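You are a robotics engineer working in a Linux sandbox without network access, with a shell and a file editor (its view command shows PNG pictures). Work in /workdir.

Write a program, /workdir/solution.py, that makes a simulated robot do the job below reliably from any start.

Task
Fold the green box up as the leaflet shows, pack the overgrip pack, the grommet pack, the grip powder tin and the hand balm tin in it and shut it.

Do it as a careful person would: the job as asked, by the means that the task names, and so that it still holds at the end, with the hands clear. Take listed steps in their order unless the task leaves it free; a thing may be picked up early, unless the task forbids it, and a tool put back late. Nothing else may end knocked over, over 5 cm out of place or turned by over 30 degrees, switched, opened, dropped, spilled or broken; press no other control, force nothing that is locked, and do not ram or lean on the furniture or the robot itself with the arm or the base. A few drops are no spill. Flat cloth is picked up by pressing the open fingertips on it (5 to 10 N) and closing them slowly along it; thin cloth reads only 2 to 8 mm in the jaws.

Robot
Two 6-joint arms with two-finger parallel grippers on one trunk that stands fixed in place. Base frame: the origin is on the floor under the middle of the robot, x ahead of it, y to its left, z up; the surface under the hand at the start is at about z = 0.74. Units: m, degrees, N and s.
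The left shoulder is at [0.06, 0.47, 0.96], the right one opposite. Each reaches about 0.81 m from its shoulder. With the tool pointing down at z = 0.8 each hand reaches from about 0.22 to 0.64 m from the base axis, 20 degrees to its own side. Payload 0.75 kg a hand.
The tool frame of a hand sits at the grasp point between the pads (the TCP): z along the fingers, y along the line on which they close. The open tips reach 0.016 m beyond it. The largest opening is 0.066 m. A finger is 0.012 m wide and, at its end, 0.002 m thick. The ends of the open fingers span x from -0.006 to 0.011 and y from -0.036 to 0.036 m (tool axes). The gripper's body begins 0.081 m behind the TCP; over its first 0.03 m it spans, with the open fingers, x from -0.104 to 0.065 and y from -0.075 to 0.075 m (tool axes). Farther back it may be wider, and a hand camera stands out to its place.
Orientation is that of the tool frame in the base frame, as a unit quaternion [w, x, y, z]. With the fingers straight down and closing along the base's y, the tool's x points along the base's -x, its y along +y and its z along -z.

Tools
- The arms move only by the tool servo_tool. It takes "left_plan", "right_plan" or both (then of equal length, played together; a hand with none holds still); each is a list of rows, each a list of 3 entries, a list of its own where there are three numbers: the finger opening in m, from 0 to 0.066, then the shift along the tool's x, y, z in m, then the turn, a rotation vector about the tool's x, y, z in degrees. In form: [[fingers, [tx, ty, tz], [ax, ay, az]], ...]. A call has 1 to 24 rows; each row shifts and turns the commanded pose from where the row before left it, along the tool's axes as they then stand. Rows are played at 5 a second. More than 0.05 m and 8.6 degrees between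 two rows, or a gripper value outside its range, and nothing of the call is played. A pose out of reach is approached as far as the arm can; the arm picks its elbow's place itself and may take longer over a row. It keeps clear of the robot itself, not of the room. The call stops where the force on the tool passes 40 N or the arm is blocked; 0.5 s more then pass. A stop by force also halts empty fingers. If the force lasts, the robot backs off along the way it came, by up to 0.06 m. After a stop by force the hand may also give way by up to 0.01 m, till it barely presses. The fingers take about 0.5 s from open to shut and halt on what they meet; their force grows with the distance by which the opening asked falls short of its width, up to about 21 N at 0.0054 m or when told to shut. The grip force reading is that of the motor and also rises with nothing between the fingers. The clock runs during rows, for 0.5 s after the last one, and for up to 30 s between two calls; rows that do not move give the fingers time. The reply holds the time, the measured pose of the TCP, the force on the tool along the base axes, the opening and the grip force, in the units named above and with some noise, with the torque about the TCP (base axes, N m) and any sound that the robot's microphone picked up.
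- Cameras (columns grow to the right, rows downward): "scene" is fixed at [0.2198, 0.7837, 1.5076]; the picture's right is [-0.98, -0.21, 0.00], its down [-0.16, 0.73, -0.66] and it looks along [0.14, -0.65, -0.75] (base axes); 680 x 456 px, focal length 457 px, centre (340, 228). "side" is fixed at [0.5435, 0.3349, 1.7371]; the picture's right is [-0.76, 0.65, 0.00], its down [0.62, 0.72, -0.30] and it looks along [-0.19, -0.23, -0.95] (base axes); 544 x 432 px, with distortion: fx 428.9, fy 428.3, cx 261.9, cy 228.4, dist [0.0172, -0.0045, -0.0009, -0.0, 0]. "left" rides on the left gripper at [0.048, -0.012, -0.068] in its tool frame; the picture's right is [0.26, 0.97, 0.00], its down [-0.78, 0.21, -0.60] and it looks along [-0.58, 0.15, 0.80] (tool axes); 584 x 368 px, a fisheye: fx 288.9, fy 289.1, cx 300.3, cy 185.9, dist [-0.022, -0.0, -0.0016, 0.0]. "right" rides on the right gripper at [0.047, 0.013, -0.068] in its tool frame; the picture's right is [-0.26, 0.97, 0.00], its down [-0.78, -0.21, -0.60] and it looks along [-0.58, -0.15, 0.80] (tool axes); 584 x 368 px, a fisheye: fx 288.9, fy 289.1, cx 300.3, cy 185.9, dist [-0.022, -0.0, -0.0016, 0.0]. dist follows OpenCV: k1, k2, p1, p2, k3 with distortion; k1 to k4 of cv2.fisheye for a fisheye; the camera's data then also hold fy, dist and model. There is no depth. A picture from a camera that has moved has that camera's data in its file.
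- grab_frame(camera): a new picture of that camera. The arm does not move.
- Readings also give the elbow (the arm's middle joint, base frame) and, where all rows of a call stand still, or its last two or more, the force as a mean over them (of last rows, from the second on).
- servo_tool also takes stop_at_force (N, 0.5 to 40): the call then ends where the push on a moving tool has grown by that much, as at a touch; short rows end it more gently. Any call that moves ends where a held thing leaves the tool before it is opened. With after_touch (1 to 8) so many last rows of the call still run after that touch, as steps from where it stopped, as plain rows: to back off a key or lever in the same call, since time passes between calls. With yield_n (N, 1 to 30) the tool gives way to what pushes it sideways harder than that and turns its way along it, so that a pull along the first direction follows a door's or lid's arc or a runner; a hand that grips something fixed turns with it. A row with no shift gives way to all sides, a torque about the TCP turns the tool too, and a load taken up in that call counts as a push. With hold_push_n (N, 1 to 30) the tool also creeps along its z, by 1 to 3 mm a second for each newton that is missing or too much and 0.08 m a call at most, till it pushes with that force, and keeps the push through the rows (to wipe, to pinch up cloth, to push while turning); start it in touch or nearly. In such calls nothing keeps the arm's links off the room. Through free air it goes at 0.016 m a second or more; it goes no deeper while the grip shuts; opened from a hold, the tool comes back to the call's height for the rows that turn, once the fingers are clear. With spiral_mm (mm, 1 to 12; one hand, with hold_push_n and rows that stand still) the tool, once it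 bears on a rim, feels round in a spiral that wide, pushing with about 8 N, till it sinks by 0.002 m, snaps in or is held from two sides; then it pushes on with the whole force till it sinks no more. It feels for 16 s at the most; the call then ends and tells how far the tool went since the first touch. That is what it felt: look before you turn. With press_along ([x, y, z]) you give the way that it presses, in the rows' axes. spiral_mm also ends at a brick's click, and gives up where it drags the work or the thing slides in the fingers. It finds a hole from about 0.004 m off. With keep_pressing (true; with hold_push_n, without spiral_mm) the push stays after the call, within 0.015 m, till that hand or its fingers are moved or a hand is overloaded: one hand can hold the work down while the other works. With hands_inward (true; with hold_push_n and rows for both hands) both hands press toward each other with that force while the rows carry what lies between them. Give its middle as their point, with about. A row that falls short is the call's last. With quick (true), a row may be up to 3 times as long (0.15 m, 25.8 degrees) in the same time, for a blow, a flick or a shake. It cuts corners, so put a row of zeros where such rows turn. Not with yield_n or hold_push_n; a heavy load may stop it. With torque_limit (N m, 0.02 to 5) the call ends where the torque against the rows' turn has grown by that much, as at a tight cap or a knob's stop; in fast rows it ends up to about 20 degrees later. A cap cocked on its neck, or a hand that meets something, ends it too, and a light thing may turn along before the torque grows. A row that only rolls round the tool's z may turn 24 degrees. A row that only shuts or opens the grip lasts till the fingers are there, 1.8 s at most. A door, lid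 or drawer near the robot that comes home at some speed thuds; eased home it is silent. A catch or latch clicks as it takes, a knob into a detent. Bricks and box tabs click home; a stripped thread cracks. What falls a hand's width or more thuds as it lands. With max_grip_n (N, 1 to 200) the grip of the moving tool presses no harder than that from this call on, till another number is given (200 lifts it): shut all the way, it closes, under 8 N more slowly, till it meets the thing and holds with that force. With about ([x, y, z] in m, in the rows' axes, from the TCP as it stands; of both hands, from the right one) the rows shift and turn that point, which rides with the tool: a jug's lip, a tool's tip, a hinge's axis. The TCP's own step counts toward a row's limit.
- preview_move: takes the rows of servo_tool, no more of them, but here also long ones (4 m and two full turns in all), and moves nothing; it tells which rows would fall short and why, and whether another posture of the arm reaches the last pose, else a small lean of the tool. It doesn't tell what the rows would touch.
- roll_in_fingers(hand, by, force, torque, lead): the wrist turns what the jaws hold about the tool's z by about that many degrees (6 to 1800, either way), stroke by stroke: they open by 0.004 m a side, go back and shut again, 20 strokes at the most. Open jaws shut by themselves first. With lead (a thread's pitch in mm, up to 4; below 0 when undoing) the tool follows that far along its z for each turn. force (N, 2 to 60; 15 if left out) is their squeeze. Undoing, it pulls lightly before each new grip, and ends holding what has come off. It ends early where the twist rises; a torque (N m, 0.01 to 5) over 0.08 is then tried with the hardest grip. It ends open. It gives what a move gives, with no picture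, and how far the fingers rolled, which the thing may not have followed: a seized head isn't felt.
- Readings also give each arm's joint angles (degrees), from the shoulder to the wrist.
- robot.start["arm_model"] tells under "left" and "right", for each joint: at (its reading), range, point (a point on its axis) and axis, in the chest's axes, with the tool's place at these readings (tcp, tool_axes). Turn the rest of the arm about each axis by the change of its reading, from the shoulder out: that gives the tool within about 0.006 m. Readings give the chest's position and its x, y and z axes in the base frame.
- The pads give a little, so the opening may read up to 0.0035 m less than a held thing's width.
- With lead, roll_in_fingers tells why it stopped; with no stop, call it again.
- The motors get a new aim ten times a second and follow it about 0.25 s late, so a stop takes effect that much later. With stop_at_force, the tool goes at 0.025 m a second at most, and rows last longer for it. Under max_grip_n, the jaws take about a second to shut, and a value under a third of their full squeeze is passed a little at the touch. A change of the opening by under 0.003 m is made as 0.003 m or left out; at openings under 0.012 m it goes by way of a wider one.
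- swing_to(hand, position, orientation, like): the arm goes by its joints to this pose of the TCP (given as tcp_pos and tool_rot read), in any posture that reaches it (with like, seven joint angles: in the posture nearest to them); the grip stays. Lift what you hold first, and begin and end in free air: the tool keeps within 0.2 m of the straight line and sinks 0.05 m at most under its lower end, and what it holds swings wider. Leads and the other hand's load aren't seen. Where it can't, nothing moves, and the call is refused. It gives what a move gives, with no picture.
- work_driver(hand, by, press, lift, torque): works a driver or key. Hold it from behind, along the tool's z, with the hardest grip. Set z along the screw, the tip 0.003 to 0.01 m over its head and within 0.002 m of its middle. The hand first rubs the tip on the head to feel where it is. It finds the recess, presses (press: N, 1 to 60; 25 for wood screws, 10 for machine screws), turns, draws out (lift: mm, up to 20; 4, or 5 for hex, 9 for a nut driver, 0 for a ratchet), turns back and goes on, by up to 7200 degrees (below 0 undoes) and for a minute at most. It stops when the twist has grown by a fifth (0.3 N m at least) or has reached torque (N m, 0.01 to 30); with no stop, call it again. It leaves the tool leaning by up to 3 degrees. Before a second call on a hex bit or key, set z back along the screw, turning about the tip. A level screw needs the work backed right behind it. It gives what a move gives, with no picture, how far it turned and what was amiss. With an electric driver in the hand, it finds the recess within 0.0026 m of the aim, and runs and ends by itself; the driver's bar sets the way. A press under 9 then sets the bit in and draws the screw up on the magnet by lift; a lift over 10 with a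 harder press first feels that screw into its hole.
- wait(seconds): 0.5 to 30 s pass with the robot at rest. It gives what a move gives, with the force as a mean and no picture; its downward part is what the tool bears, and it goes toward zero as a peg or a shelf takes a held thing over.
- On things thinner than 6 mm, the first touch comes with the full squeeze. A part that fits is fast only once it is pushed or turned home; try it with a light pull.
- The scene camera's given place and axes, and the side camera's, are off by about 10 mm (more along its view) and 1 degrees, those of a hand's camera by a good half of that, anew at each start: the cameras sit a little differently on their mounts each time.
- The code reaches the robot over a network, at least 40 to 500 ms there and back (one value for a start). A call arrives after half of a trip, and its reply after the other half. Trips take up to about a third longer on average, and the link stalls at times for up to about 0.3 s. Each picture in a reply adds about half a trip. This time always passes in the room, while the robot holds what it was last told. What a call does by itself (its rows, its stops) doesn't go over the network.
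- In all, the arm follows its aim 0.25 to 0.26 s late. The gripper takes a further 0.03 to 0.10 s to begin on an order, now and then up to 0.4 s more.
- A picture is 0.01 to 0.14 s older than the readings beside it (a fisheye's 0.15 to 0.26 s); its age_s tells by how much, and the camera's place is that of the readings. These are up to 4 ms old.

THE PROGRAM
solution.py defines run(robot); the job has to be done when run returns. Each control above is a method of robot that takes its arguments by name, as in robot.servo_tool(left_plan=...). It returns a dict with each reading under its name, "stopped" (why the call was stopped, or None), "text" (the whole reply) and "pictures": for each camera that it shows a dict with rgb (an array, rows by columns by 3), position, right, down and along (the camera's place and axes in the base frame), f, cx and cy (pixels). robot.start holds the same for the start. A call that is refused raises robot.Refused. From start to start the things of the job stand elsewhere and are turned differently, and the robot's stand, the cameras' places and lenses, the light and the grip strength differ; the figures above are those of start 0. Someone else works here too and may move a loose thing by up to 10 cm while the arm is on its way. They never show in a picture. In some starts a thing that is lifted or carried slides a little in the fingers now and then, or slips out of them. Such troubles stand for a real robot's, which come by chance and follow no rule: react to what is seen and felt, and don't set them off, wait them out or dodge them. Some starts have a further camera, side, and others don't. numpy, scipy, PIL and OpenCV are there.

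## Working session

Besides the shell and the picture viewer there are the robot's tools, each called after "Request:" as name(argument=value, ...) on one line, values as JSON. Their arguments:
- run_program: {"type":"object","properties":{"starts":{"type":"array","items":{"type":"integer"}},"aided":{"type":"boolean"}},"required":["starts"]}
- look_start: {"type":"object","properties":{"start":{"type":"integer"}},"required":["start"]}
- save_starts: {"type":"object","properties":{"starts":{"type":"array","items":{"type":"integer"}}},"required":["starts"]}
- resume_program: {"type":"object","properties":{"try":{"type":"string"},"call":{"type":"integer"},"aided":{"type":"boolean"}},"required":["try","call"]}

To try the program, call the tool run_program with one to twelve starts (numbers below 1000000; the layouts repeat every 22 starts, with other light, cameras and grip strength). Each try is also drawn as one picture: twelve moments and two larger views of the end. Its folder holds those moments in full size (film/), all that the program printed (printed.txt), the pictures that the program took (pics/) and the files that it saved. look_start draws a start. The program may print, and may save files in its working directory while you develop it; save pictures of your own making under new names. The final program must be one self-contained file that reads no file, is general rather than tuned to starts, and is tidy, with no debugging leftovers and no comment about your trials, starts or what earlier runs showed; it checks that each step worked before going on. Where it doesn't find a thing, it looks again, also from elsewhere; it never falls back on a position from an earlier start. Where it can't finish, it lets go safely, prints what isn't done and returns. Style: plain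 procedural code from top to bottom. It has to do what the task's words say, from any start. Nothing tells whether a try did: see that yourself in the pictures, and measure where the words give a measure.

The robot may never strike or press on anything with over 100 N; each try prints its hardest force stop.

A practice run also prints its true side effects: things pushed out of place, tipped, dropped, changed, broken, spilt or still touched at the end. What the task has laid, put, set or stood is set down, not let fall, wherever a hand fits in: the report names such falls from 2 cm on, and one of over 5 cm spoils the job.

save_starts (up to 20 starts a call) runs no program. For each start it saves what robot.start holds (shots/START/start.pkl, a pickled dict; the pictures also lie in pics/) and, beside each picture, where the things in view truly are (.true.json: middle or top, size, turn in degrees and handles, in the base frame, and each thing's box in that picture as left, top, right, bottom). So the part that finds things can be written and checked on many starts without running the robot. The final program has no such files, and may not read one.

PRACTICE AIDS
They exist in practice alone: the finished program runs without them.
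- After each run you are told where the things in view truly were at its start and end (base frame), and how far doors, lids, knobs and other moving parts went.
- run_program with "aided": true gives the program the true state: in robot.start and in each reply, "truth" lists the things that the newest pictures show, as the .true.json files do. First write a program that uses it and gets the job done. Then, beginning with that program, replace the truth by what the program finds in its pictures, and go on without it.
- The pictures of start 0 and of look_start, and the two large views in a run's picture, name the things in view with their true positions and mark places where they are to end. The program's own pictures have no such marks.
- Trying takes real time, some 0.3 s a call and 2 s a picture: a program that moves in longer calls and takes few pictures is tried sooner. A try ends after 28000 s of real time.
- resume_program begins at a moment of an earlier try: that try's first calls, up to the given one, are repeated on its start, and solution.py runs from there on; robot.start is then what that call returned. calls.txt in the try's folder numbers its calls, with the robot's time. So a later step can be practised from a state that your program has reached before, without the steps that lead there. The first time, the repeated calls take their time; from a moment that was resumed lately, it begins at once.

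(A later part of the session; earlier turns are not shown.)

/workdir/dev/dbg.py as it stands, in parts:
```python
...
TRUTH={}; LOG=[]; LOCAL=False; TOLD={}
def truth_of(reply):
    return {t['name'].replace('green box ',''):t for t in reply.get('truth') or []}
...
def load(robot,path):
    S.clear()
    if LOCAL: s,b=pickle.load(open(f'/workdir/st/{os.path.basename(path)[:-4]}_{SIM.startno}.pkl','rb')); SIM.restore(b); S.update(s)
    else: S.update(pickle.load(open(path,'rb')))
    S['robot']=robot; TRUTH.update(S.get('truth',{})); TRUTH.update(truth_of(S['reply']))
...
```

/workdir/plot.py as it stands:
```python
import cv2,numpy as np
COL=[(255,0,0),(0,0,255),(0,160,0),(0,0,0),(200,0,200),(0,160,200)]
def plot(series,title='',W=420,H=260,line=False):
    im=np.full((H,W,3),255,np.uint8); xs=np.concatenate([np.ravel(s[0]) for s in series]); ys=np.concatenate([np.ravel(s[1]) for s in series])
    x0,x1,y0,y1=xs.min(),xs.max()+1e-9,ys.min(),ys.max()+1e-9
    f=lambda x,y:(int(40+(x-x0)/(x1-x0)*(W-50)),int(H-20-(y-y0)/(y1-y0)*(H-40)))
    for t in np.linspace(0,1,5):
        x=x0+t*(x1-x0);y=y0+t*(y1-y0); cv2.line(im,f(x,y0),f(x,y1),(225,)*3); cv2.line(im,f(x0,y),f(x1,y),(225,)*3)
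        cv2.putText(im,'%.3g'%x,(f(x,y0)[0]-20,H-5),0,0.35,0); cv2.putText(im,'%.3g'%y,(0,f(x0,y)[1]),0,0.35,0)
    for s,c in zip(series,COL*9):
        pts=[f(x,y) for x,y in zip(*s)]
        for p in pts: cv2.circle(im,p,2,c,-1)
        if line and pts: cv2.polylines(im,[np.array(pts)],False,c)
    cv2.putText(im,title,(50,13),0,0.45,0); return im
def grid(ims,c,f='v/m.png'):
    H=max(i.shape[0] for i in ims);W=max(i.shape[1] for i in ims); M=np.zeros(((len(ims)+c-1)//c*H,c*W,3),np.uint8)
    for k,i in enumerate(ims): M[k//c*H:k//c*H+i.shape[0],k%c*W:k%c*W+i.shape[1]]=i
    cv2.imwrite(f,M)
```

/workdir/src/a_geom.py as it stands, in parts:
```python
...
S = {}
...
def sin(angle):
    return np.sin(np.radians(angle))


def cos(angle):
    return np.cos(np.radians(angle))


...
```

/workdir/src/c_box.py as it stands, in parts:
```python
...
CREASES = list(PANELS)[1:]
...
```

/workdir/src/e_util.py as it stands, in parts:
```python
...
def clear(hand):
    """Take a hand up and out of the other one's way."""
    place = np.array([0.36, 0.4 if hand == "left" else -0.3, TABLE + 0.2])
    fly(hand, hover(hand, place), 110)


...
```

```bash
cd /workdir; ls dev; cat par flt dev/l0.py dev/l1.py
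```

```text
base.py
cam.py
dbg.py
e2.py
e3.py
l0.py
l1.py
l2.py
l3.py
m1.py
main.py
outline.py
r0.py
r1.py
r2.py
r3.py
sim.py
t.py
x1.py
x2.py
x3.py
x_prim.py
y0.py
y1.py
y2.py
y3.py
y4.py
y5.py
y6.py
y7.py
y8.py
z1.py
z1l.py
#!/bin/bash
# par files starts... : two at a time
f=$1; shift; printf '%s\n' "$@" | xargs -P2 -I{} sh -c "python lsim.py $f {} > v/o_{}.txt 2>&1"; for s in "$@"; do cat v/o_$s.txt; done
#!/bin/bash
sed 's/.FE.T:[0-9]*//g; s/[FI].[LR]FE:[0-9]*//g; s/R-*1.T:[0-9]*//g; s/  */ /g' | cut -c1-${1:-170}

def glance(hand,creases): cheat(); tell('look'); return True
def search_table(name):
    t=TRUTH['goods board' if name=='board' else name]; S[name]=(np.r_[t['centre'][:2],.748],t['yaw'])
def spot(name,pics,place,spread):
    t=TRUTH[name]; return np.array(t['centre'])-Z*.01+SIM.rng.normal(0,.001,3)*[1,1,0],t['yaw'],1
def picture(n): pause(.5)
def tell_spot(n,p,h,c): tell(f'spot {n} {vs(in_box(p))}')
def place(pose,**tops):
    inv={v:k for k,v in SHORT.items()}; d=SIM.d; a=SIM.m.joint('box').qposadr[0]
    d.qpos[a:a+7]=[pose[0],pose[1],.7415,cos(pose[2]/2),0,0,sin(pose[2]/2)]
    for k,t in tops.items():
        for n in ({'S':['LS','RS'],'FE':['LFE','RFE'],'BE':['LBE','RBE'],'W':['LW','RW']}.get(k,[k])):
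            i=CREASES.index(inv[n]); SIM.top[i]=t; SIM.rest[i]=.605*(t-15); d.qpos[SIM.cq[i]]=np.radians(min(90 if k=='S' else 200,SIM.rest[i]+(t-SIM.rest[i])/9))
    SIM.run(.3); TRUTH.update(truth_of(SIM.reply())); cheat()

def run(robot):
    local_begin(robot); search_table('board'); clear('right')
    r=(.7,1.1,.9,1.35)[SIM.startno%4]; SIM.M[2]=SIM.M[0]*.85/r**.5; SIM.M[1]=SIM.M[2]*r; print('T/I',r)
    for _ in range(3): place(clear_of_board(.37,.2,215),**eval(os.environ.get('C','dict(S=145,FE=150,BE=150)')),**{'T' if r<1 else 'I':62}); TOLD.update({SHORT[n]:TRUTH[n]['now'] for n in SHORT if n in TRUTH})
    for f,_ in STEPS[3:int(os.environ.get('N',9))]: f(); save(f.__name__); tell('== '+f.__name__)
```

```bash
cd /workdir && wc lsim.py && cat lsim.py | cut -c1-260
```

```text
 16  70 915 lsim.py
"""python lsim.py exp.py[,more.py] start [start...] : runs the experiment's run() in the local sim"""
import glob,sys,time,os
os.environ['OMP_NUM_THREADS']=os.environ['OPENBLAS_NUM_THREADS']='1'
for f in sorted(glob.glob('/workdir/src/*.py'))+['dev/dbg.py','dev/sim.py']+sys.argv[1].split(','): exec(compile(open(f).read(),f,'exec'))
from plot import grid
LOCAL=True
os.system('rm -f /workdir/v/m.png')
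def shot(tag,*views,**k):
    if os.environ.get('V'):
        for v in views or [(-60,30)]: SIM.film.append(SIM.view(*v,tag=tag,**k))
for n in sys.argv[2:]:
    t=time.time(); SIM=Sim(int(n),**eval(os.environ.get('P','{}'))); print(f'--- start {n} k={SIM.k:.2f} mu={SIM.mu:.2f}')
    try: run(Counting(SIM))
    except RuntimeError as e: print('ERROR',e)
    print(f'sim {SIM.d.time:.0f}s real {time.time()-t:.0f}s hardest {SIM.hardest:.0f}',SIM.notes or '')
    if SIM.film: grid(SIM.film,int(os.environ['V']))
```

```bash
cd /workdir && grep -n -i -E "\.M\b|\.M\[|top|rest|tab|range" dev/sim.py | cut -c1-240; echo; for d in runs/05[036]_*; do echo -n "${d#runs/}: "; grep -E "roof|both|rolling|pinched: .*T=|press 18" $d/out.txt | head -n5 | sed -E 's/\|.*//; s/ (L|R)[A-Z]+=[-0-9]+//g; s/ (x|y|yaw|B)=[-0-9]+//g; s/\[[0-9]+\] //' | tr '\n' ' ' | sed -E 's/ +/ /g'; echo -n " n=$(grep -c 'press 18' $d/out.txt) "; grep -E "press [0-9]+" $d/out.txt | tail -n1 | sed -E 's/\|r.*F [-0-9]+,[-0-9]+,([0-9]+) \|l miss [-0-9,]+ (g[0-9/]+).*/\1N \2/; s/ (L|R)[A-Z]+=[-0-9]+//g; s/\[[0-9]+\] //' | cut -c1-70; echo; done | grep -v '^$'
```

```text
29:            F=''.join(f'<body gravcomp="1"><joint name="{h}f{sg}" type="slide" axis="0 {sg} 0" range="0 .0335" armature=".24" damping="60"/><geom name="{h} finger{sg}" type="mesh" mesh="f{sg}" mass=".08" {own} rgba="{".5 .3 .3" if sg>0 e
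33:            act+=''.join(f'<position joint="{h}{i}" kp="{s.kp[i]}"/>' for i in range(6))+f'<position joint="{h}f1" kp="{4*21/.0054}" forcerange="-42 42"/>'
44:            if n=='inner wall': G+=f'<geom type="box" pos="0 -.0515 0" size=".06 .0025 .0015" {g.replace(n,"tab").replace("mass=","user=")} mass="0"/>'
47:            return f'<body name="{n}" pos="{fs(np.r_[np.array(pt)-pp,0]/1000)}"><joint name="{n}" axis="{fs(ax)}" solreffriction=".004 1" solimpfriction=".999 .9999 .001" range="-.6 {dict(zip(CREASES[1:3],(1.69,2.11))).get(n,3.1)}" solre
54:        body+=f'<geom name="board" type="box" pos="{fs(t["centre"][:2])} .744" size=".075 .12 .004" euler="0 0 {np.radians(t["yaw"])}" rgba=".55 .33 .15 1" conaffinity="7"/><geom name="table" type="box" pos="{e+.4} 0 .69" size=".4 .9 .05
56:        m=s.m=mujoco.MjModel.from_xml_string(s.xml); d=s.d=mujoco.MjData(m)
58:        ln={'front wall':172,'wall top':160,'inner wall':132,'back wall':172,'lid':165,'lid flap':155}
59:        s.M=np.array([k/146*ln.get(n,48 if 'ear' in n else 130 if 'wing' in n else 146) for n in CREASES])*rng.uniform(.9,1.1,14)*1.1; s.top=np.full(14,15.); m.jnt_stiffness[s.cj]=s.M/.26; m.dof_frictionloss[m.jnt_dofadr[s.cj]]=s.M*.1
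60:        s.rest=np.zeros(14); s.locked=False; s.notes={}; s.film=[]; s.sound=[]; s.hardest=0
66:        m.actuator_forcerange[[6,13]]=-s.gmax,s.gmax
70:        m,d=s.m,s.d; n=int(round(T/.02)); q0=dict(s.qc); sag={}
75:        for i in range(n):
81:            s.rest=np.maximum(s.rest,.53*(a-15)); s.rest+=np.maximum(0,.625*(a-15)-s.rest)*.02/4
82:            s.top=np.maximum(s.top,a); m.jnt_stiffness[s.cj[3*s.locked:]]=(s.M*np.interp(s.top,(15,30),(1.02,.9))/np.radians(s.top-.53*(s.top-15)))[3*s.locked:]
83:            tg=m.geom('tab').id; on=not(abs(a[:3].sum()-270)<2.5 or s.locked); m.geom_contype[tg]=on; m.geom_conaffinity[tg]=7*on
84:            if not s.locked and abs(a[:3].sum()-270)<2 and abs(a[0]-90)<6 and abs(a[1]-90)<12: s.locked=True; s.sound.append('heard: click, click'); s.rest[:3]=90; m.jnt_stiffness[s.cj[:3]]=3
85:            m.qpos_spring[s.cq]=np.radians(s.rest)
89:        for i in range(s.d.ncon):
90:            c=s.d.contact[i]; mujoco.mj_contactForce(s.m,s.d,i,f); a,b=[s.m.geom(g).name.replace(' pad','') for g in c.geom]
106:    def reply(s,stopped=None):
107:        r={'t':s.d.time,'stopped':stopped,'text':' '.join(s.sound),'pictures':{}}
118:    def servo_tool(s,left_plan=None,right_plan=None,max_grip_n=None,stop_at_force=None):
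119:        plans={h:p for h,p in zip(HANDS,(left_plan,right_plan)) if p}; stopped=None; jit={h:s.rng.normal(0,1,6)*([4e-4]*3+[.15]*3) for h in HANDS}
121:            if max_grip_n: s.m.actuator_forcerange[7*HANDS.index(h)+6]=-min(s.gmax,2*max_grip_n),s.gmax
122:        for i in range(len(list(plans.values())[0])):
131:                stopped='force'
134:        s.run(.8); return s.reply(stopped)
140:    def restore(s,b): s.__dict__.update(pickle.loads(b))
144:        u,v=np.meshgrid((np.arange(W)-W/2)/W*span/D,(np.arange(H)-H/2)/W*span/D); vec=unit(f+u[...,None]*r+v[...,None]*dn)
145:        gid=np.zeros(W*H,np.int32); dist=np.zeros(W*H); nor=np.zeros(W*H*3); s.m.geom_group[[s.m.geom(n).id for n in('platform','left upper','right upper','left fore','right fore')]]=3
146:        mujoco.mj_multiRay(s.m,s.d,c-f*D,vec.ravel(),np.array([1,1,1,0,0,0],np.uint8),1,-1,gid,dist,nor,W*H,5.)
147:        nor=nor.reshape(-1,3); sh=.55+.55*(nor@unit(-f*.6-dn*.7+r*.35)); im=np.where(gid[:,None]<0,1,s.m.geom_rgba[gid,:3]*sh[:,None]).reshape(H,W,3); g=gid.reshape(H,W)

050_start1: roof: F=91 T=58 I=16 both: F=88 T=79 I=19  n=0 
050_start12:  n=0 
050_start2: roof: F=92 T=14 I=65 both: I=92  n=0 
050_start5: roof: F=91 T=57 I=9 both: F=84 T=78  n=0 press 36:  |r miss -1,-7,-13 g0/22 F 1,-2,27  
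053_start12: roof: F=91 T=22 I=66 both: I=92 rolling: T=28 I=124 tilt=6 pinched: T=45 tilt=3  n=0 press 30: T=80 I=100 24N g9/3
053_start19: roof: F=91 T=61 I=20 both: T=68 I=42 rolling: F=89 T=96 I=64 pinched: T=71 I=109  n=0 press 20: T=80 I=100 x=360 y=200 18N g8/17
053_start2:  n=0 
053_start23: roof: F=91 T=63 I=17 both: T=72 I=35 rolling: T=97 I=60 pinched: T=73 I=108  n=0 press 24: T=80 I=101 23N g8/29
053_start3: roof: F=91 T=13 I=74 both: I=103 rolling: T=29 I=126 tilt=7 pinched: T=57 I=122 tilt=1 roof: F=91  n=0 press 36: T=62 I=117 32N g8/29
053_start4:  n=0 
053_start5: roof: F=90 T=68 I=7 both: T=83 I=22 rolling: T=94 I=67 pinched: T=73 I=107  n=0 press 33:  28N g8/31
053_start6: roof: F=90 T=20 I=61 both: T=24 I=90 rolling: T=36 I=121 pinched: T=56 I=123 roof: F=61 I=72  n=0 press 36: T=74 I=106 30N g8/21
053_start7: roof: F=87 T=73 I=8 both: F=89 T=95 I=12 rolling: T=97 I=62 pinched: T=80 I=88  n=0 press 20: F=90 T=81 I=99 x=357 y=199 20N g8/16
053_start9: roof: F=91 T=62 I=20 both: T=63 I=47 rolling: F=89 T=85 I=80 pinched: F=90 T=70 I=110  n=0 press 27: T=81 I=100 21N g9/16
056_start10: roof: F=74 T=14 I=92 both: F=62 I=99 rolling: pinched: F=58 T=7 I=34 press 18: F=81 T=4 I=15  n=3 press 40:  12N g10/2
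056_start11: roof: F=90 T=15 I=70 both: T=17 I=97 rolling: T=33 I=121 pinched: T=55 I=123 press 18: T=60 I=117  n=3 press 23: T=80 I=100 19N g10/1
056_start13: roof: F=90 T=15 I=73 both: I=97 rolling: T=30 I=125 tilt=5 pinched: T=56 I=123 tilt=0 press 18: T=69 I=109  n=2 press 18: T=80 I=99 16N g12/0
056_start14: roof: F=91 T=66 I=14 both: T=83 I=22 rolling: F=89 T=95 I=65 pinched: T=73 I=108 press 18: F=90 T=83 I=97  n=1 press 18: F=90 T=83 I=97 x=356 y=199 15N g11/1
056_start15: roof: F=91 T=63 I=16 both: T=66 I=44 rolling: F=89 T=97 I=63 pinched: T=73 I=107 press 18: F=90 T=69 I=110  n=2 press 37:  33N g12/0
056_start16: roof: F=91 T=56 I=26 both: T=54 I=54 rolling: F=89 I=106 pinched: F=90 T=59 I=120 press 18: T=69 I=109  n=3 press 23: T=80 I=100 19N g10/1
056_start17: roof: F=91 T=42 I=41 both: T=59 I=51 rolling: F=89 T=57 I=104 pinched: F=90 T=60 I=119 press 18: T=66 I=112  n=2 press 23: T=80 I=99 20N g12/0
056_start24: roof: F=91 T=59 I=22 both: T=64 I=44 rolling: F=89 T=97 I=63 pinched: T=79 I=90 press 18: T=89 I=91  n=1 press 18: T=89 I=91 x=369 16N g10/0
056_start26: roof: F=9 T=-0 I=51 both: rolling: roof: F=73 T=9 I=99 both: F=62 I=104 tilt=2  n=1 press 31: T=80 I=99 21N g10/0
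056_start3: roof: F=91 T=66 I=16 both: T=71 I=35 rolling: F=89 T=97 I=62 pinched: T=75 I=105 press 18: T=82 I=97  n=1 press 18: T=82 I=97 x=359 y=198 17N g10/0
056_start6: roof: F=91 T=55 I=26 both: T=53 I=57 rolling: pinched: F=90 T=60 I=120 press 18: T=59  n=1 press 34: T=81 I=100 24N g10/1
056_start8: roof: F=91 T=62 I=19 both: I=46 rolling: F=89 T=93 I=68 pinched: T=71 I=110 press 18: F=90 T=69  n=3 press 18: T=80 I=100 20N g9/4
```

```bash
cd /workdir && cat off.py && cat > t29.py <<'E'
exec(open('off.py').read())
import re
for run in sys.argv[1:]:
    calls={int(m[1]):m[2] for m in re.finditer(r'\[(\d+)\] press (\d+)',open(f'runs/{run}/out.txt').read())}
    S.update(left={},right={}); TRUTH.clear(); print('==',run,end='')
    for r in pickle.load(open(f'runs/{run}/log.pkl','rb')):
        TRUTH.update(truth_of(r)); c=r['call']
        tag=calls.get(c) or ('\n pre' if calls.get(c+2)=='18' else 'gap' if calls.get(c+1)=='18' else None)
        if tag and (tag not in('23','31','37') or c+1 not in calls):
            F,T,I=[TRUTH[n]['now'] for n in CREASES[:3]]
            y=-53*cos(F)-6.8*cos(F+T)-52*cos(F+T+I); z=53*sin(F)+6.8*sin(F+T)+52*sin(F+T+I)
            print(f"{tag}: T{T:.0f} y{y:.1f} z{z:.1f} g{r['left_opening']*1e3:.1f}/{r['left_finger_force']:.0f}{'!' if 'click' in r['text'] else ''} |",end=' ')
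    print()
E
python t29.py 056_start{3,6,8,11,13,14,15,16,17,24,26}
```

```text
import glob,json,types,time
for f in sorted(glob.glob('/workdir/src/*.py'))+['/workdir/dev/dbg.py']: exec(compile(open(f).read(),f,'exec'))
from plot import *
def readpic(f):
    p=json.load(open(f[:-4]+'.json')); p['rgb']=cv2.imread(f)[...,::-1].copy(); h=p['name']=f[:-4].split('_')[-1]
    if h in HANDS:
        cp,cR=given_pose(p); mp,mR=S[h]['mount']; R=cR@mR.T; S[h]['q']=inverse(h,cp-R@mp,R)
    return tagged(p,h)
== 056_start3
 pre: T75 y6.3 z2.8 g8.4/27 | gap: T75 y7.5 z2.8 g10.5/0 | 18: T82 y7.5 z1.9 g10.5/0! | 
== 056_start6
 pre: T56 y8.3 z4.8 g11.0/6 | gap: T57 y8.3 z4.7 g10.6/4 | 18: T59 y7.4 z4.4 g9.9/2 | 27: T67 y7.2 z3.6 g9.9/2 | 34: T81 y6.3 z2.1 g9.5/1! | 
== 056_start8
 pre: T71 y6.2 z3.2 g8.2/27 | gap: T70 y7.8 z3.4 g10.6/1 | 18: T69 y7.8 z3.4 g10.6/1 | 27: T69 y7.9 z3.4 g10.6/1 | 34: T69 y7.9 z3.4 g10.6/1 | 40: T69 y7.8 z3.4 g10.6/1 | 
 pre: T72 y6.3 z3.1 g8.4/23 | gap: T70 y7.9 z3.4 g12.3/0 | 18: T69 y8.0 z3.4 g12.3/0 | 27: T70 y8.1 z3.4 g12.3/0 | 34: T70 y8.2 z3.4 g12.3/0 | 40: T70 y8.3 z3.3 g12.3/0 | 
 pre: T69 y6.3 z3.4 g8.6/20 | gap: T70 y6.4 z3.3 g9.1/5 | 18: T80 y6.4 z2.1 g9.1/4! | 
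== 056_start11
 pre: T56 y8.7 z4.8 g10.9/5 | gap: T56 y9.4 z4.9 g11.5/4 | 18: T60 y8.5 z4.4 g10.9/2 | 27: T64 y8.4 z4.0 g10.9/2 | 34: T70 y8.2 z3.4 g10.9/2 | 40: T70 y8.2 z3.4 g10.9/2 | 
 pre: T68 y6.3 z3.6 g8.4/17 | gap: T64 y8.0 z4.0 g10.5/2 | 18: T69 y7.7 z3.4 g10.2/1 | 27: T69 y7.7 z3.4 g10.2/1 | 34: T69 y7.7 z3.4 g10.5/1 | 40: T70 y7.7 z3.4 g10.5/2 | 
 pre: T68 y6.3 z3.5 g8.4/25 | gap: T62 y7.4 z4.2 g10.2/2 | 18: T74 y7.0 z2.8 g9.9/1 | 23: T80 y6.7 z2.1 g9.6/1! | 
== 056_start13
 pre: T60 y6.4 z4.4 g8.4/26 | gap: T57 y8.0 z4.7 g10.5/4 | 18: T69 y8.1 z3.5 g11.1/1 | 27: T69 y8.1 z3.4 g11.1/1 | 34: T70 y8.0 z3.4 g11.1/0 | 40: T75 y6.3 z2.8 g8.4/26 | 
 pre: T74 y6.3 z2.9 g8.4/26 | gap: T72 y7.5 z3.1 g12.3/0 | 18: T80 y7.5 z2.2 g12.3/0! | 
== 056_start14
 pre: T73 y6.3 z3.0 g8.5/17 | gap: T74 y7.4 z2.9 g10.5/0 | 18: T83 y7.2 z1.8 g10.7/1! | 
== 056_start15
 pre: T73 y6.3 z3.0 g8.3/28 | gap: T70 y7.8 z3.4 g10.6/2 | 18: T69 y7.9 z3.4 g10.6/1 | 27: T69 y7.9 z3.4 g10.6/1 | 34: T70 y7.9 z3.4 g10.6/1 | 40: T70 y7.9 z3.4 g10.6/1 | 
 pre: T72 y6.3 z3.1 g8.3/24 | gap: T70 y7.8 z3.4 g12.2/0 | 18: T69 y7.9 z3.4 g12.2/0 | 27: T70 y8.0 z3.4 g12.2/0 | 34: T70 y8.2 z3.4 g12.2/0 | 37: T70 y8.2 z3.4 g12.2/0 | 
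== 056_start16
 pre: T60 y6.4 z4.4 g8.1/33 | gap: T55 y11.6 z5.2 g13.8/2 | 18: T69 y8.0 z3.4 g11.1/0 | 27: T70 y8.0 z3.4 g11.1/0 | 34: T70 y8.0 z3.4 g11.1/1 | 40: T70 y8.0 z3.4 g11.1/0 | 
 pre: T66 y6.3 z3.8 g8.1/33 | gap: T61 y7.8 z4.3 g10.3/2 | 18: T69 y8.4 z3.4 g10.8/1 | 27: T69 y8.5 z3.4 g10.8/1 | 34: T70 y8.4 z3.4 g10.8/1 | 40: T70 y8.5 z3.4 g11.1/1 | 
 pre: T71 y6.4 z3.2 g8.4/26 | gap: T64 y7.2 z3.9 g9.7/2 | 18: T75 y6.7 z2.8 g9.7/2 | 23: T80 y6.3 z2.2 g9.7/1! | 
== 056_start17
 pre: T60 y6.4 z4.3 g8.2/34 | gap: T58 y6.7 z4.5 g9.2/6 | 18: T66 y7.6 z3.7 g10.4/1 | 27: T69 y7.5 z3.4 g10.4/1 | 34: T70 y7.5 z3.4 g10.4/1 | 40: T70 y7.5 z3.4 g10.4/1 | 
 pre: T70 y6.3 z3.3 g8.4/24 | gap: T70 y7.5 z3.3 g12.4/0 | 18: T78 y7.5 z2.3 g12.4/0 | 23: T80 y7.5 z2.2 g12.4/0! | 
== 056_start24
 pre: T78 y6.3 z2.5 g8.4/21 | gap: T78 y7.4 z2.5 g10.5/0 | 18: T89 y7.4 z1.2 g10.5/0! | 
== 056_start26
 pre: T56 y8.2 z4.8 g11.2/4 | gap: T60 y7.4 z4.4 g10.1/2 | 18: T60 y7.1 z4.3 g10.1/1 | 27: T76 y7.1 z2.7 g10.1/2 | 31: T80 y7.0 z2.2 g10.1/0! | 
```

```bash
cd /workdir && ./lg 056_start10 520 700 | cut -c1-1200; echo; ./lg 056_start26 0 2000 | grep -oE "\[[0-9]+\] (roof|both|rolling|SETBACK|STOP)[^[]*" | cut -c1-150| head -n 16; sed -n '12,24p;36,55p;57p;68,88p' dev/sim.py | cut -c1-700
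```

```text
[520] pinched: x=361 y=191 |l miss 2,1,0 g30/32 F -16,14,4  [521] rocked: I=129 x=363 y=193 |l miss 1,1,-0 g29/28 F -16,12,4  [522] rocked: T=21 I=131 RS=88 |l miss 2,2,-0 g29/27 F -16,12,4  [523] rocked: x=366 |l miss 4,2,-0 g29/26 F -17,12,5  [524] rocked: T=20 I=133 LS=88 x=364 |l miss 3,1,0 g28/32 F -18,13,4  [524] SETBACK the inner wall is not down:  [538] look 0.64 0.64 0.64 err 5,-0,-0 F~90(52) T~-0(9) I~94(80): F=52 T=9 I=80 B=-0 LS=87 RS=86 LFE=86 RFE=85 x=369 y=207 yaw=-5 tilt=0  

[342] STOP: I=10 y=272 stopped in row 3 (left hand): the held thing left the tool; the commanded pose is now the measured one  
[446] roof: F=9 T=-0 I=51 |r miss 0,-4,-10 g0/25 F -1,-14,9  
[449] both: |l miss 0,1,-1 g55/0 F 4,-3,5  
[451] rolling: RFE=86 |l miss 1,0,1 g27/0 F -16,9,3  
[452] SETBACK the inner wall is not down:  
[474] roof: F=73 T=9 I=99 LS=86 LFE=87 RFE=87 |r miss 1,-2,-5 g0/26 F -0,-15,10  
[477] both: F=62 I=104 LFE=86 RFE=86 x=370 y=273 tilt=2 |l miss 2,-7,11 g55/1 F 0,-4,20  
[479] STOP: F=61 T=2 I=60 B=-3 RS=82 RFE=83 x=374 y=299 tilt=32 stopped in row 9 (left hand): the held thing left the tool; the commanded pose is now 
[480] STOP: F=66 I=65 y=290 tilt=43 stopped in row 3 (left hand): the held thing left the tool; the commanded pose is now the measured one  
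[481] rolling: F=82 T=6 I=71 B=-1 RS=77 LFE=88 RFE=87 y=267 yaw=-6 tilt=66 |l miss 8,-4,11 g30/10 F -15,9,10  
[484] SETBACK the inner wall is not down:  
[526] roof: F=90 T=7 I=87 LS=86 LFE=90 RFE=90 |r miss -1,-1,-3 g0/24 F 0,-10,9  
[529] both: T=9 I=105 |l miss -1,-3,1 g55/0 F 3,-3,7  
[531] rolling: T=25 I=128 B=-2 LS=87 y=262 tilt=6 |l miss 0,-3,4 g30/13 F -8,7,6  
[540] STOP: T=60 I=118 B=-0 x=365 y=200 stopped in row 4 (left hand): the held thing left the tool; the commanded pose is now the measured one  
[811] STOP: stopped in row 5 (right hand): the force on the tool passed its limit at 40 N  
        rng=s.rng=np.random.default_rng(start); L=LAY[start%22]; s.startno=start
        s.k=k=k or rng.uniform(.125,.195); s.mu=mu=mu or rng.uniform(.36,.54)
        s.kp=np.degrees(np.array([2.6,4.8,5.4,2.0,2.3,.6]))*np.exp(rng.normal(0,.12,6)); fr=np.radians(STICK)*s.kp*np.exp(rng.normal(0,.1,6))
        s.sag=SAG*(1+rng.normal(0,.03,6)); s.fr=fr
        assets=''; body=''; act=''; eq=''
        def fing(sg):
            v=[]
            for t in(0,95):
                for x in(-.8-.365*t,8.8+.2*t):
                    for y in(.101*t+.15,2.4+.427*t): v.append([x,sg*y,15.3-t])
            return np.array(v)/1000
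        for sg in(1,-1): assets+=f'<mesh name="f{sg}" vertex="{fs(fing(sg))}"/>'
        for h in HANDS:
            nonlocal assets
            par,pt,ax,o=PANELS[n]; pp=np.array(PANELS[par][1] if par else (0,0)); o=np.array(o,float)-pt
            if 'ear' in n: o[(abs(o[:,0])<90)&(abs(o[:,1])<1),0]*=91.3/89.5
            if n=='inner wall': o[:,1]=np.maximum(o[:,1],-51)
            area=cv2.contourArea(np.float32(o))*1e-6
            g=f'name="{n}" mass="{area*.45}" priority="1" friction="{mu} .002 .0001" condim="3" solref=".005 1" solimp=".99 .999 .001" rgba=".2 .6 .35 1" conaffinity="7"'
            if len(o)==4 and abs(area*1e6-np.prod(np.ptp(o,axis=0)))<1: G=f'<geom type="box" pos="{fs(np.r_[o.mean(0),0]/1000)}" size="{fs(np.r_[np.ptp(o,axis=0),3]/2000)}" {g}/>'
            else: assets+=f'<mesh name="{n}" vertex="{fs([np.r_[p,z]/1000 for p in o for z in(-1.5,1.5)])}"/>'; G=f'<geom type="mesh" mesh="{n}" {g}/>'
            if n=='inner wall': G+=f'<geom type="box" pos="0 -.0515 0" size=".06 .0025 .0015" {g.replace(n,"tab").replace("mass=","user=")} mass="0"/>'
            kids=''.join(panel(c) for c in PANELS if PANELS[c][0]==n)
            if not par: return G+kids
            return f'<body name="{n}" pos="{fs(np.r_[np.array(pt)-pp,0]/1000)}"><joint name="{n}" axis="{fs(ax)}" solreffriction=".004 1" solimpfriction=".999 .9999 .001" range="-.6 {dict(zip(CREASES[1:3],(1.69,2.11))).get(n,3.1)}" solreflimit=".005 1" solimplimit=".99 .999 .001" armature="2e-5" damping=".004"/>{G}{kids}</body>'
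        b=L['green box']; pose=pose or (*b['centre'][:2],b['yaw'])
        body+=f'<body name="floor" pos="{pose[0]} {pose[1]} .7415" euler="0 0 {np.radians(pose[2])}"><freejoint name="box"/>{panel("floor")}</body>'
        for n,c in ITEM.items():
            t=L[n]; sz=np.array(t['size'])/2
            body+=f'<body name="{n}" pos="{fs(t["centre"])}" euler="0 0 {np.radians(t["yaw"])}"><freejoint name="{n}"/><geom name="{n}" type="{"cylinder" if "tin" in n else "box"}" size="{fs(sz[1:] if "tin" in n else sz)}" mass=".03" friction=".6" condim="4" rgba="{fs(c)} 1" conaffinity="7"/></body>'
        t=L['goods board']; e=EDGE[start%22]
        body+=f'<geom name="board" type="box" pos="{fs(t["centre"][:2])} .744" size=".075 .12 .004" euler="0 0 {np.radians(t["yaw"])}" rgba=".55 .33 .15 1" conaffinity="7"/><geom name="table" type="box" pos="{e+.4} 0 .69" size=".4 .9 .05" friction=".8" rgba=".85 .75 .55 1" conaffinity="7"/><geom name="platform" type="box" pos="-.03 0 .795" size=".2 .7 .035" rgba=".2 .2 .22 1" conaffinity="7"/>'
        s.xml=f'<mujoco><compiler angle="radian"/><option timestep=".002" cone="elliptic" impratio="20" integrator="implicitfast" noslip_iterations="3"/><default><geom solref=".005 1" solimp=".99 .999 .001"/></default><asset>{assets}</asset><worldbody>{body}</worldbody><actuator>{act}</actuator><equality>{eq}</equality></mujoco>'
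        s.cj=np.array([m.joint(n).id for n in CREASES]); s.cq=m.jnt_qposadr[s.cj]
    def angles(s): return np.degrees(s.d.qpos[s.cq])
    def run(s,T,goal=None):
        m,d=s.m,s.d; n=int(round(T/.02)); q0=dict(s.qc); sag={}
        for h in HANDS:
            w=weight_on(s.qc[h])+[0,1.2,0,0,0,0]; sag[h]=s.sag*w
            if hasattr(s,'F'): w=w+.8*np.degrees(jacobian(s.qc[h])[:3].T@s.F[h])
            m.dof_frictionloss[m.joint(h+'1').dofadr[0]]=s.fr[1]+np.radians(RUB[1]*abs(w[1]))*s.kp[1]
        for i in range(n):
            for j,h in enumerate(HANDS):
                if goal and h in goal: s.qc[h]=q0[h]+(goal[h]-q0[h])*(i+1)/n
                s.lag[h]=s.lag[h]+(s.qc[h]-s.lag[h])*.2; s.gc[h]+=np.clip(s.g[h]-s.gc[h],-.0026,.0026)
                d.ctrl[7*j:7*j+6]=np.radians(s.lag[h]+sag[h]); d.ctrl[7*j+6]=s.gc[h]/2
            mujoco.mj_step(m,d,10); a=s.angles()
            s.rest=np.maximum(s.rest,.53*(a-15)); s.rest+=np.maximum(0,.625*(a-15)-s.rest)*.02/4
            s.top=np.maximum(s.top,a); m.jnt_stiffness[s.cj[3*s.locked:]]=(s.M*np.interp(s.top,(15,30),(1.02,.9))/np.radians(s.top-.53*(s.top-15)))[3*s.locked:]
            tg=m.geom('tab').id; on=not(abs(a[:3].sum()-270)<2.5 or s.locked); m.geom_contype[tg]=on; m.geom_conaffinity[tg]=7*on
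            if not s.locked and abs(a[:3].sum()-270)<2 and abs(a[0]-90)<6 and abs(a[1]-90)<12: s.locked=True; s.sound.append('heard: click, click'); s.rest[:3]=90; m.jnt_stiffness[s.cj[:3]]=3
            m.qpos_spring[s.cq]=np.radians(s.rest)
        s.watch()
    def contacts(s):
        out={}; f=np.zeros(6)
```

```bash
cd /workdir; for r in 050_start1 050_start2 050_start5 $(ls runs | grep -E '^05[12]'); do echo "== $r"; grep -A9 -E "\] roof" runs/$r/out.txt | grep '^\[' | head -n 9 | sed -E 's/\(the readings.*//; s/ +/ /g' | cut -c1-135; done
```

```text
== 050_start1
[367] roof: F=91 T=58 I=16 LFE=94 RFE=95 |r miss -0,1,-0 g0/25 F 1,-10,8 
[370] both: F=88 T=79 I=19 RS=88 |l miss -1,-1,2 g45/0 F 3,-2,11 
[372] STOP: T=97 I=63 LS=90 RS=90 LFE=90 RFE=90 x=362 y=212 stopped in row 18 (left hand): the force on the tool passed its limit at 40
== 050_start2
[458] roof: F=92 T=14 I=65 LS=81 RS=84 LFE=103 RFE=112 |r miss 3,-0,2 g0/26 F 2,-23,11 
[461] both: I=92 LFE=95 RFE=99 |l miss -1,-2,4 g45/0 F -6,1,13 
[463] STOP: F=90 T=17 I=116 LS=84 LFE=90 RFE=90 x=377 y=290 stopped in row 13 (left hand): the force on the tool passed its limit at 40
== 050_start5
[408] roof: F=91 T=57 I=9 LS=85 LFE=95 RFE=96 x=363 y=235 |r miss 1,-1,-1 g0/22 F -2,-18,11 
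[411] both: F=84 T=78 LFE=89 RFE=89 x=375 y=209 yaw=-28 |l miss -2,-3,7 g46/3 F -4,3,17 
[413] rolled: F=90 T=97 I=35 LS=90 RS=90 LFE=91 RFE=90 x=357 y=190 yaw=-20 |l miss -2,1,0 g10/0 F -7,6,8 
[415] press 20: I=32 |r miss -0,-5,-12 g0/23 F 1,10,12 
[416] press 24: y=188 |r miss -1,-6,-12 g0/22 F 1,2,16 
[417] press 27: |r miss -0,-6,-13 g0/22 F 1,2,18 
[418] press 30: |r miss -0,-6,-13 g0/22 F 2,1,22 
[419] press 33: |r miss -1,-7,-13 g0/23 F 1,-4,24 
[420] press 36: |r miss -1,-7,-13 g0/22 F 1,-2,27 
== 051_start1
[368] roof: F=91 T=61 I=16 LS=86 RS=85 LFE=95 LBE=86 RFE=96 RBE=87 x=358 y=215 yaw=-9 |r miss -1,1,-1 g0/26 F 0,-11,8 
[371] both: T=78 I=29 LS=88 RS=88 |l miss -1,-1,2 g55/0 F 3,-4,9 
[373] rolling: T=98 I=55 LS=90 RS=90 LFE=91 RFE=91 y=213 |l miss 2,-1,2 g26/3 F -12,9,6 
[375] rolled: F=89 T=96 I=64 LFE=90 RFE=90 |l miss 1,1,1 g20/20 F -9,6,5 
[377] rolled: T=92 I=69 |l miss 1,2,1 g20/30 F -12,11,6 
[379] rolled: T=90 I=73 |l miss 1,1,1 g19/28 F -14,12,5 
[381] press 20: T=88 I=75 |r miss 2,-3,-1 g0/26 F -0,-14,21 |l miss 1,4,3 g18/27 F -14,13,12 
[382] press 24: |r miss 3,-3,-1 g0/26 F -1,-11,23 |l miss 1,4,4 g18/26 F -18,17,13 
[383] press 27: |r miss 3,-3,-1 g0/26 F 1,-6,26 |l miss 2,4,5 g18/25 F -19,15,15 
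== 052_start1
[368] roof: F=91 T=61 I=17 LS=86 RS=85 LFE=94 LBE=86 RFE=96 RBE=87 x=359 y=214 yaw=-9 |r miss -0,1,-2 g0/26 F -1,-17,9 
[371] both: T=78 I=28 LS=88 RS=88 |l miss -2,-1,2 g55/0 F 4,-3,8 
[373] rolling: F=89 T=92 I=67 LS=90 RS=89 LFE=90 RFE=90 |l miss 0,-0,1 g27/1 F -14,9,5 
[374] pinched: F=90 T=70 I=110 y=216 |l miss 1,0,2 g8/19 F -4,4,7 
[376] press 20: T=76 I=104 |r miss 1,-2,-0 g0/26 F -1,-4,18 |l miss 2,-1,3 g8/33 F 9,-6,12 
[377] press 24: T=79 I=102 |r miss 1,-2,-1 g0/25 F 1,5,20 |l miss 2,-1,4 g8/33 F 8,-5,10 
[378] press 27: T=81 I=100 |r miss 1,-3,-1 g0/26 F 1,2,22 |l miss 2,-1,4 g8/33 F 6,-4,14 ['click, click']
[389] look 0.89 207/216 178/222 173/176 err 4,-2,-0 : I=98 x=357 y=112 
```

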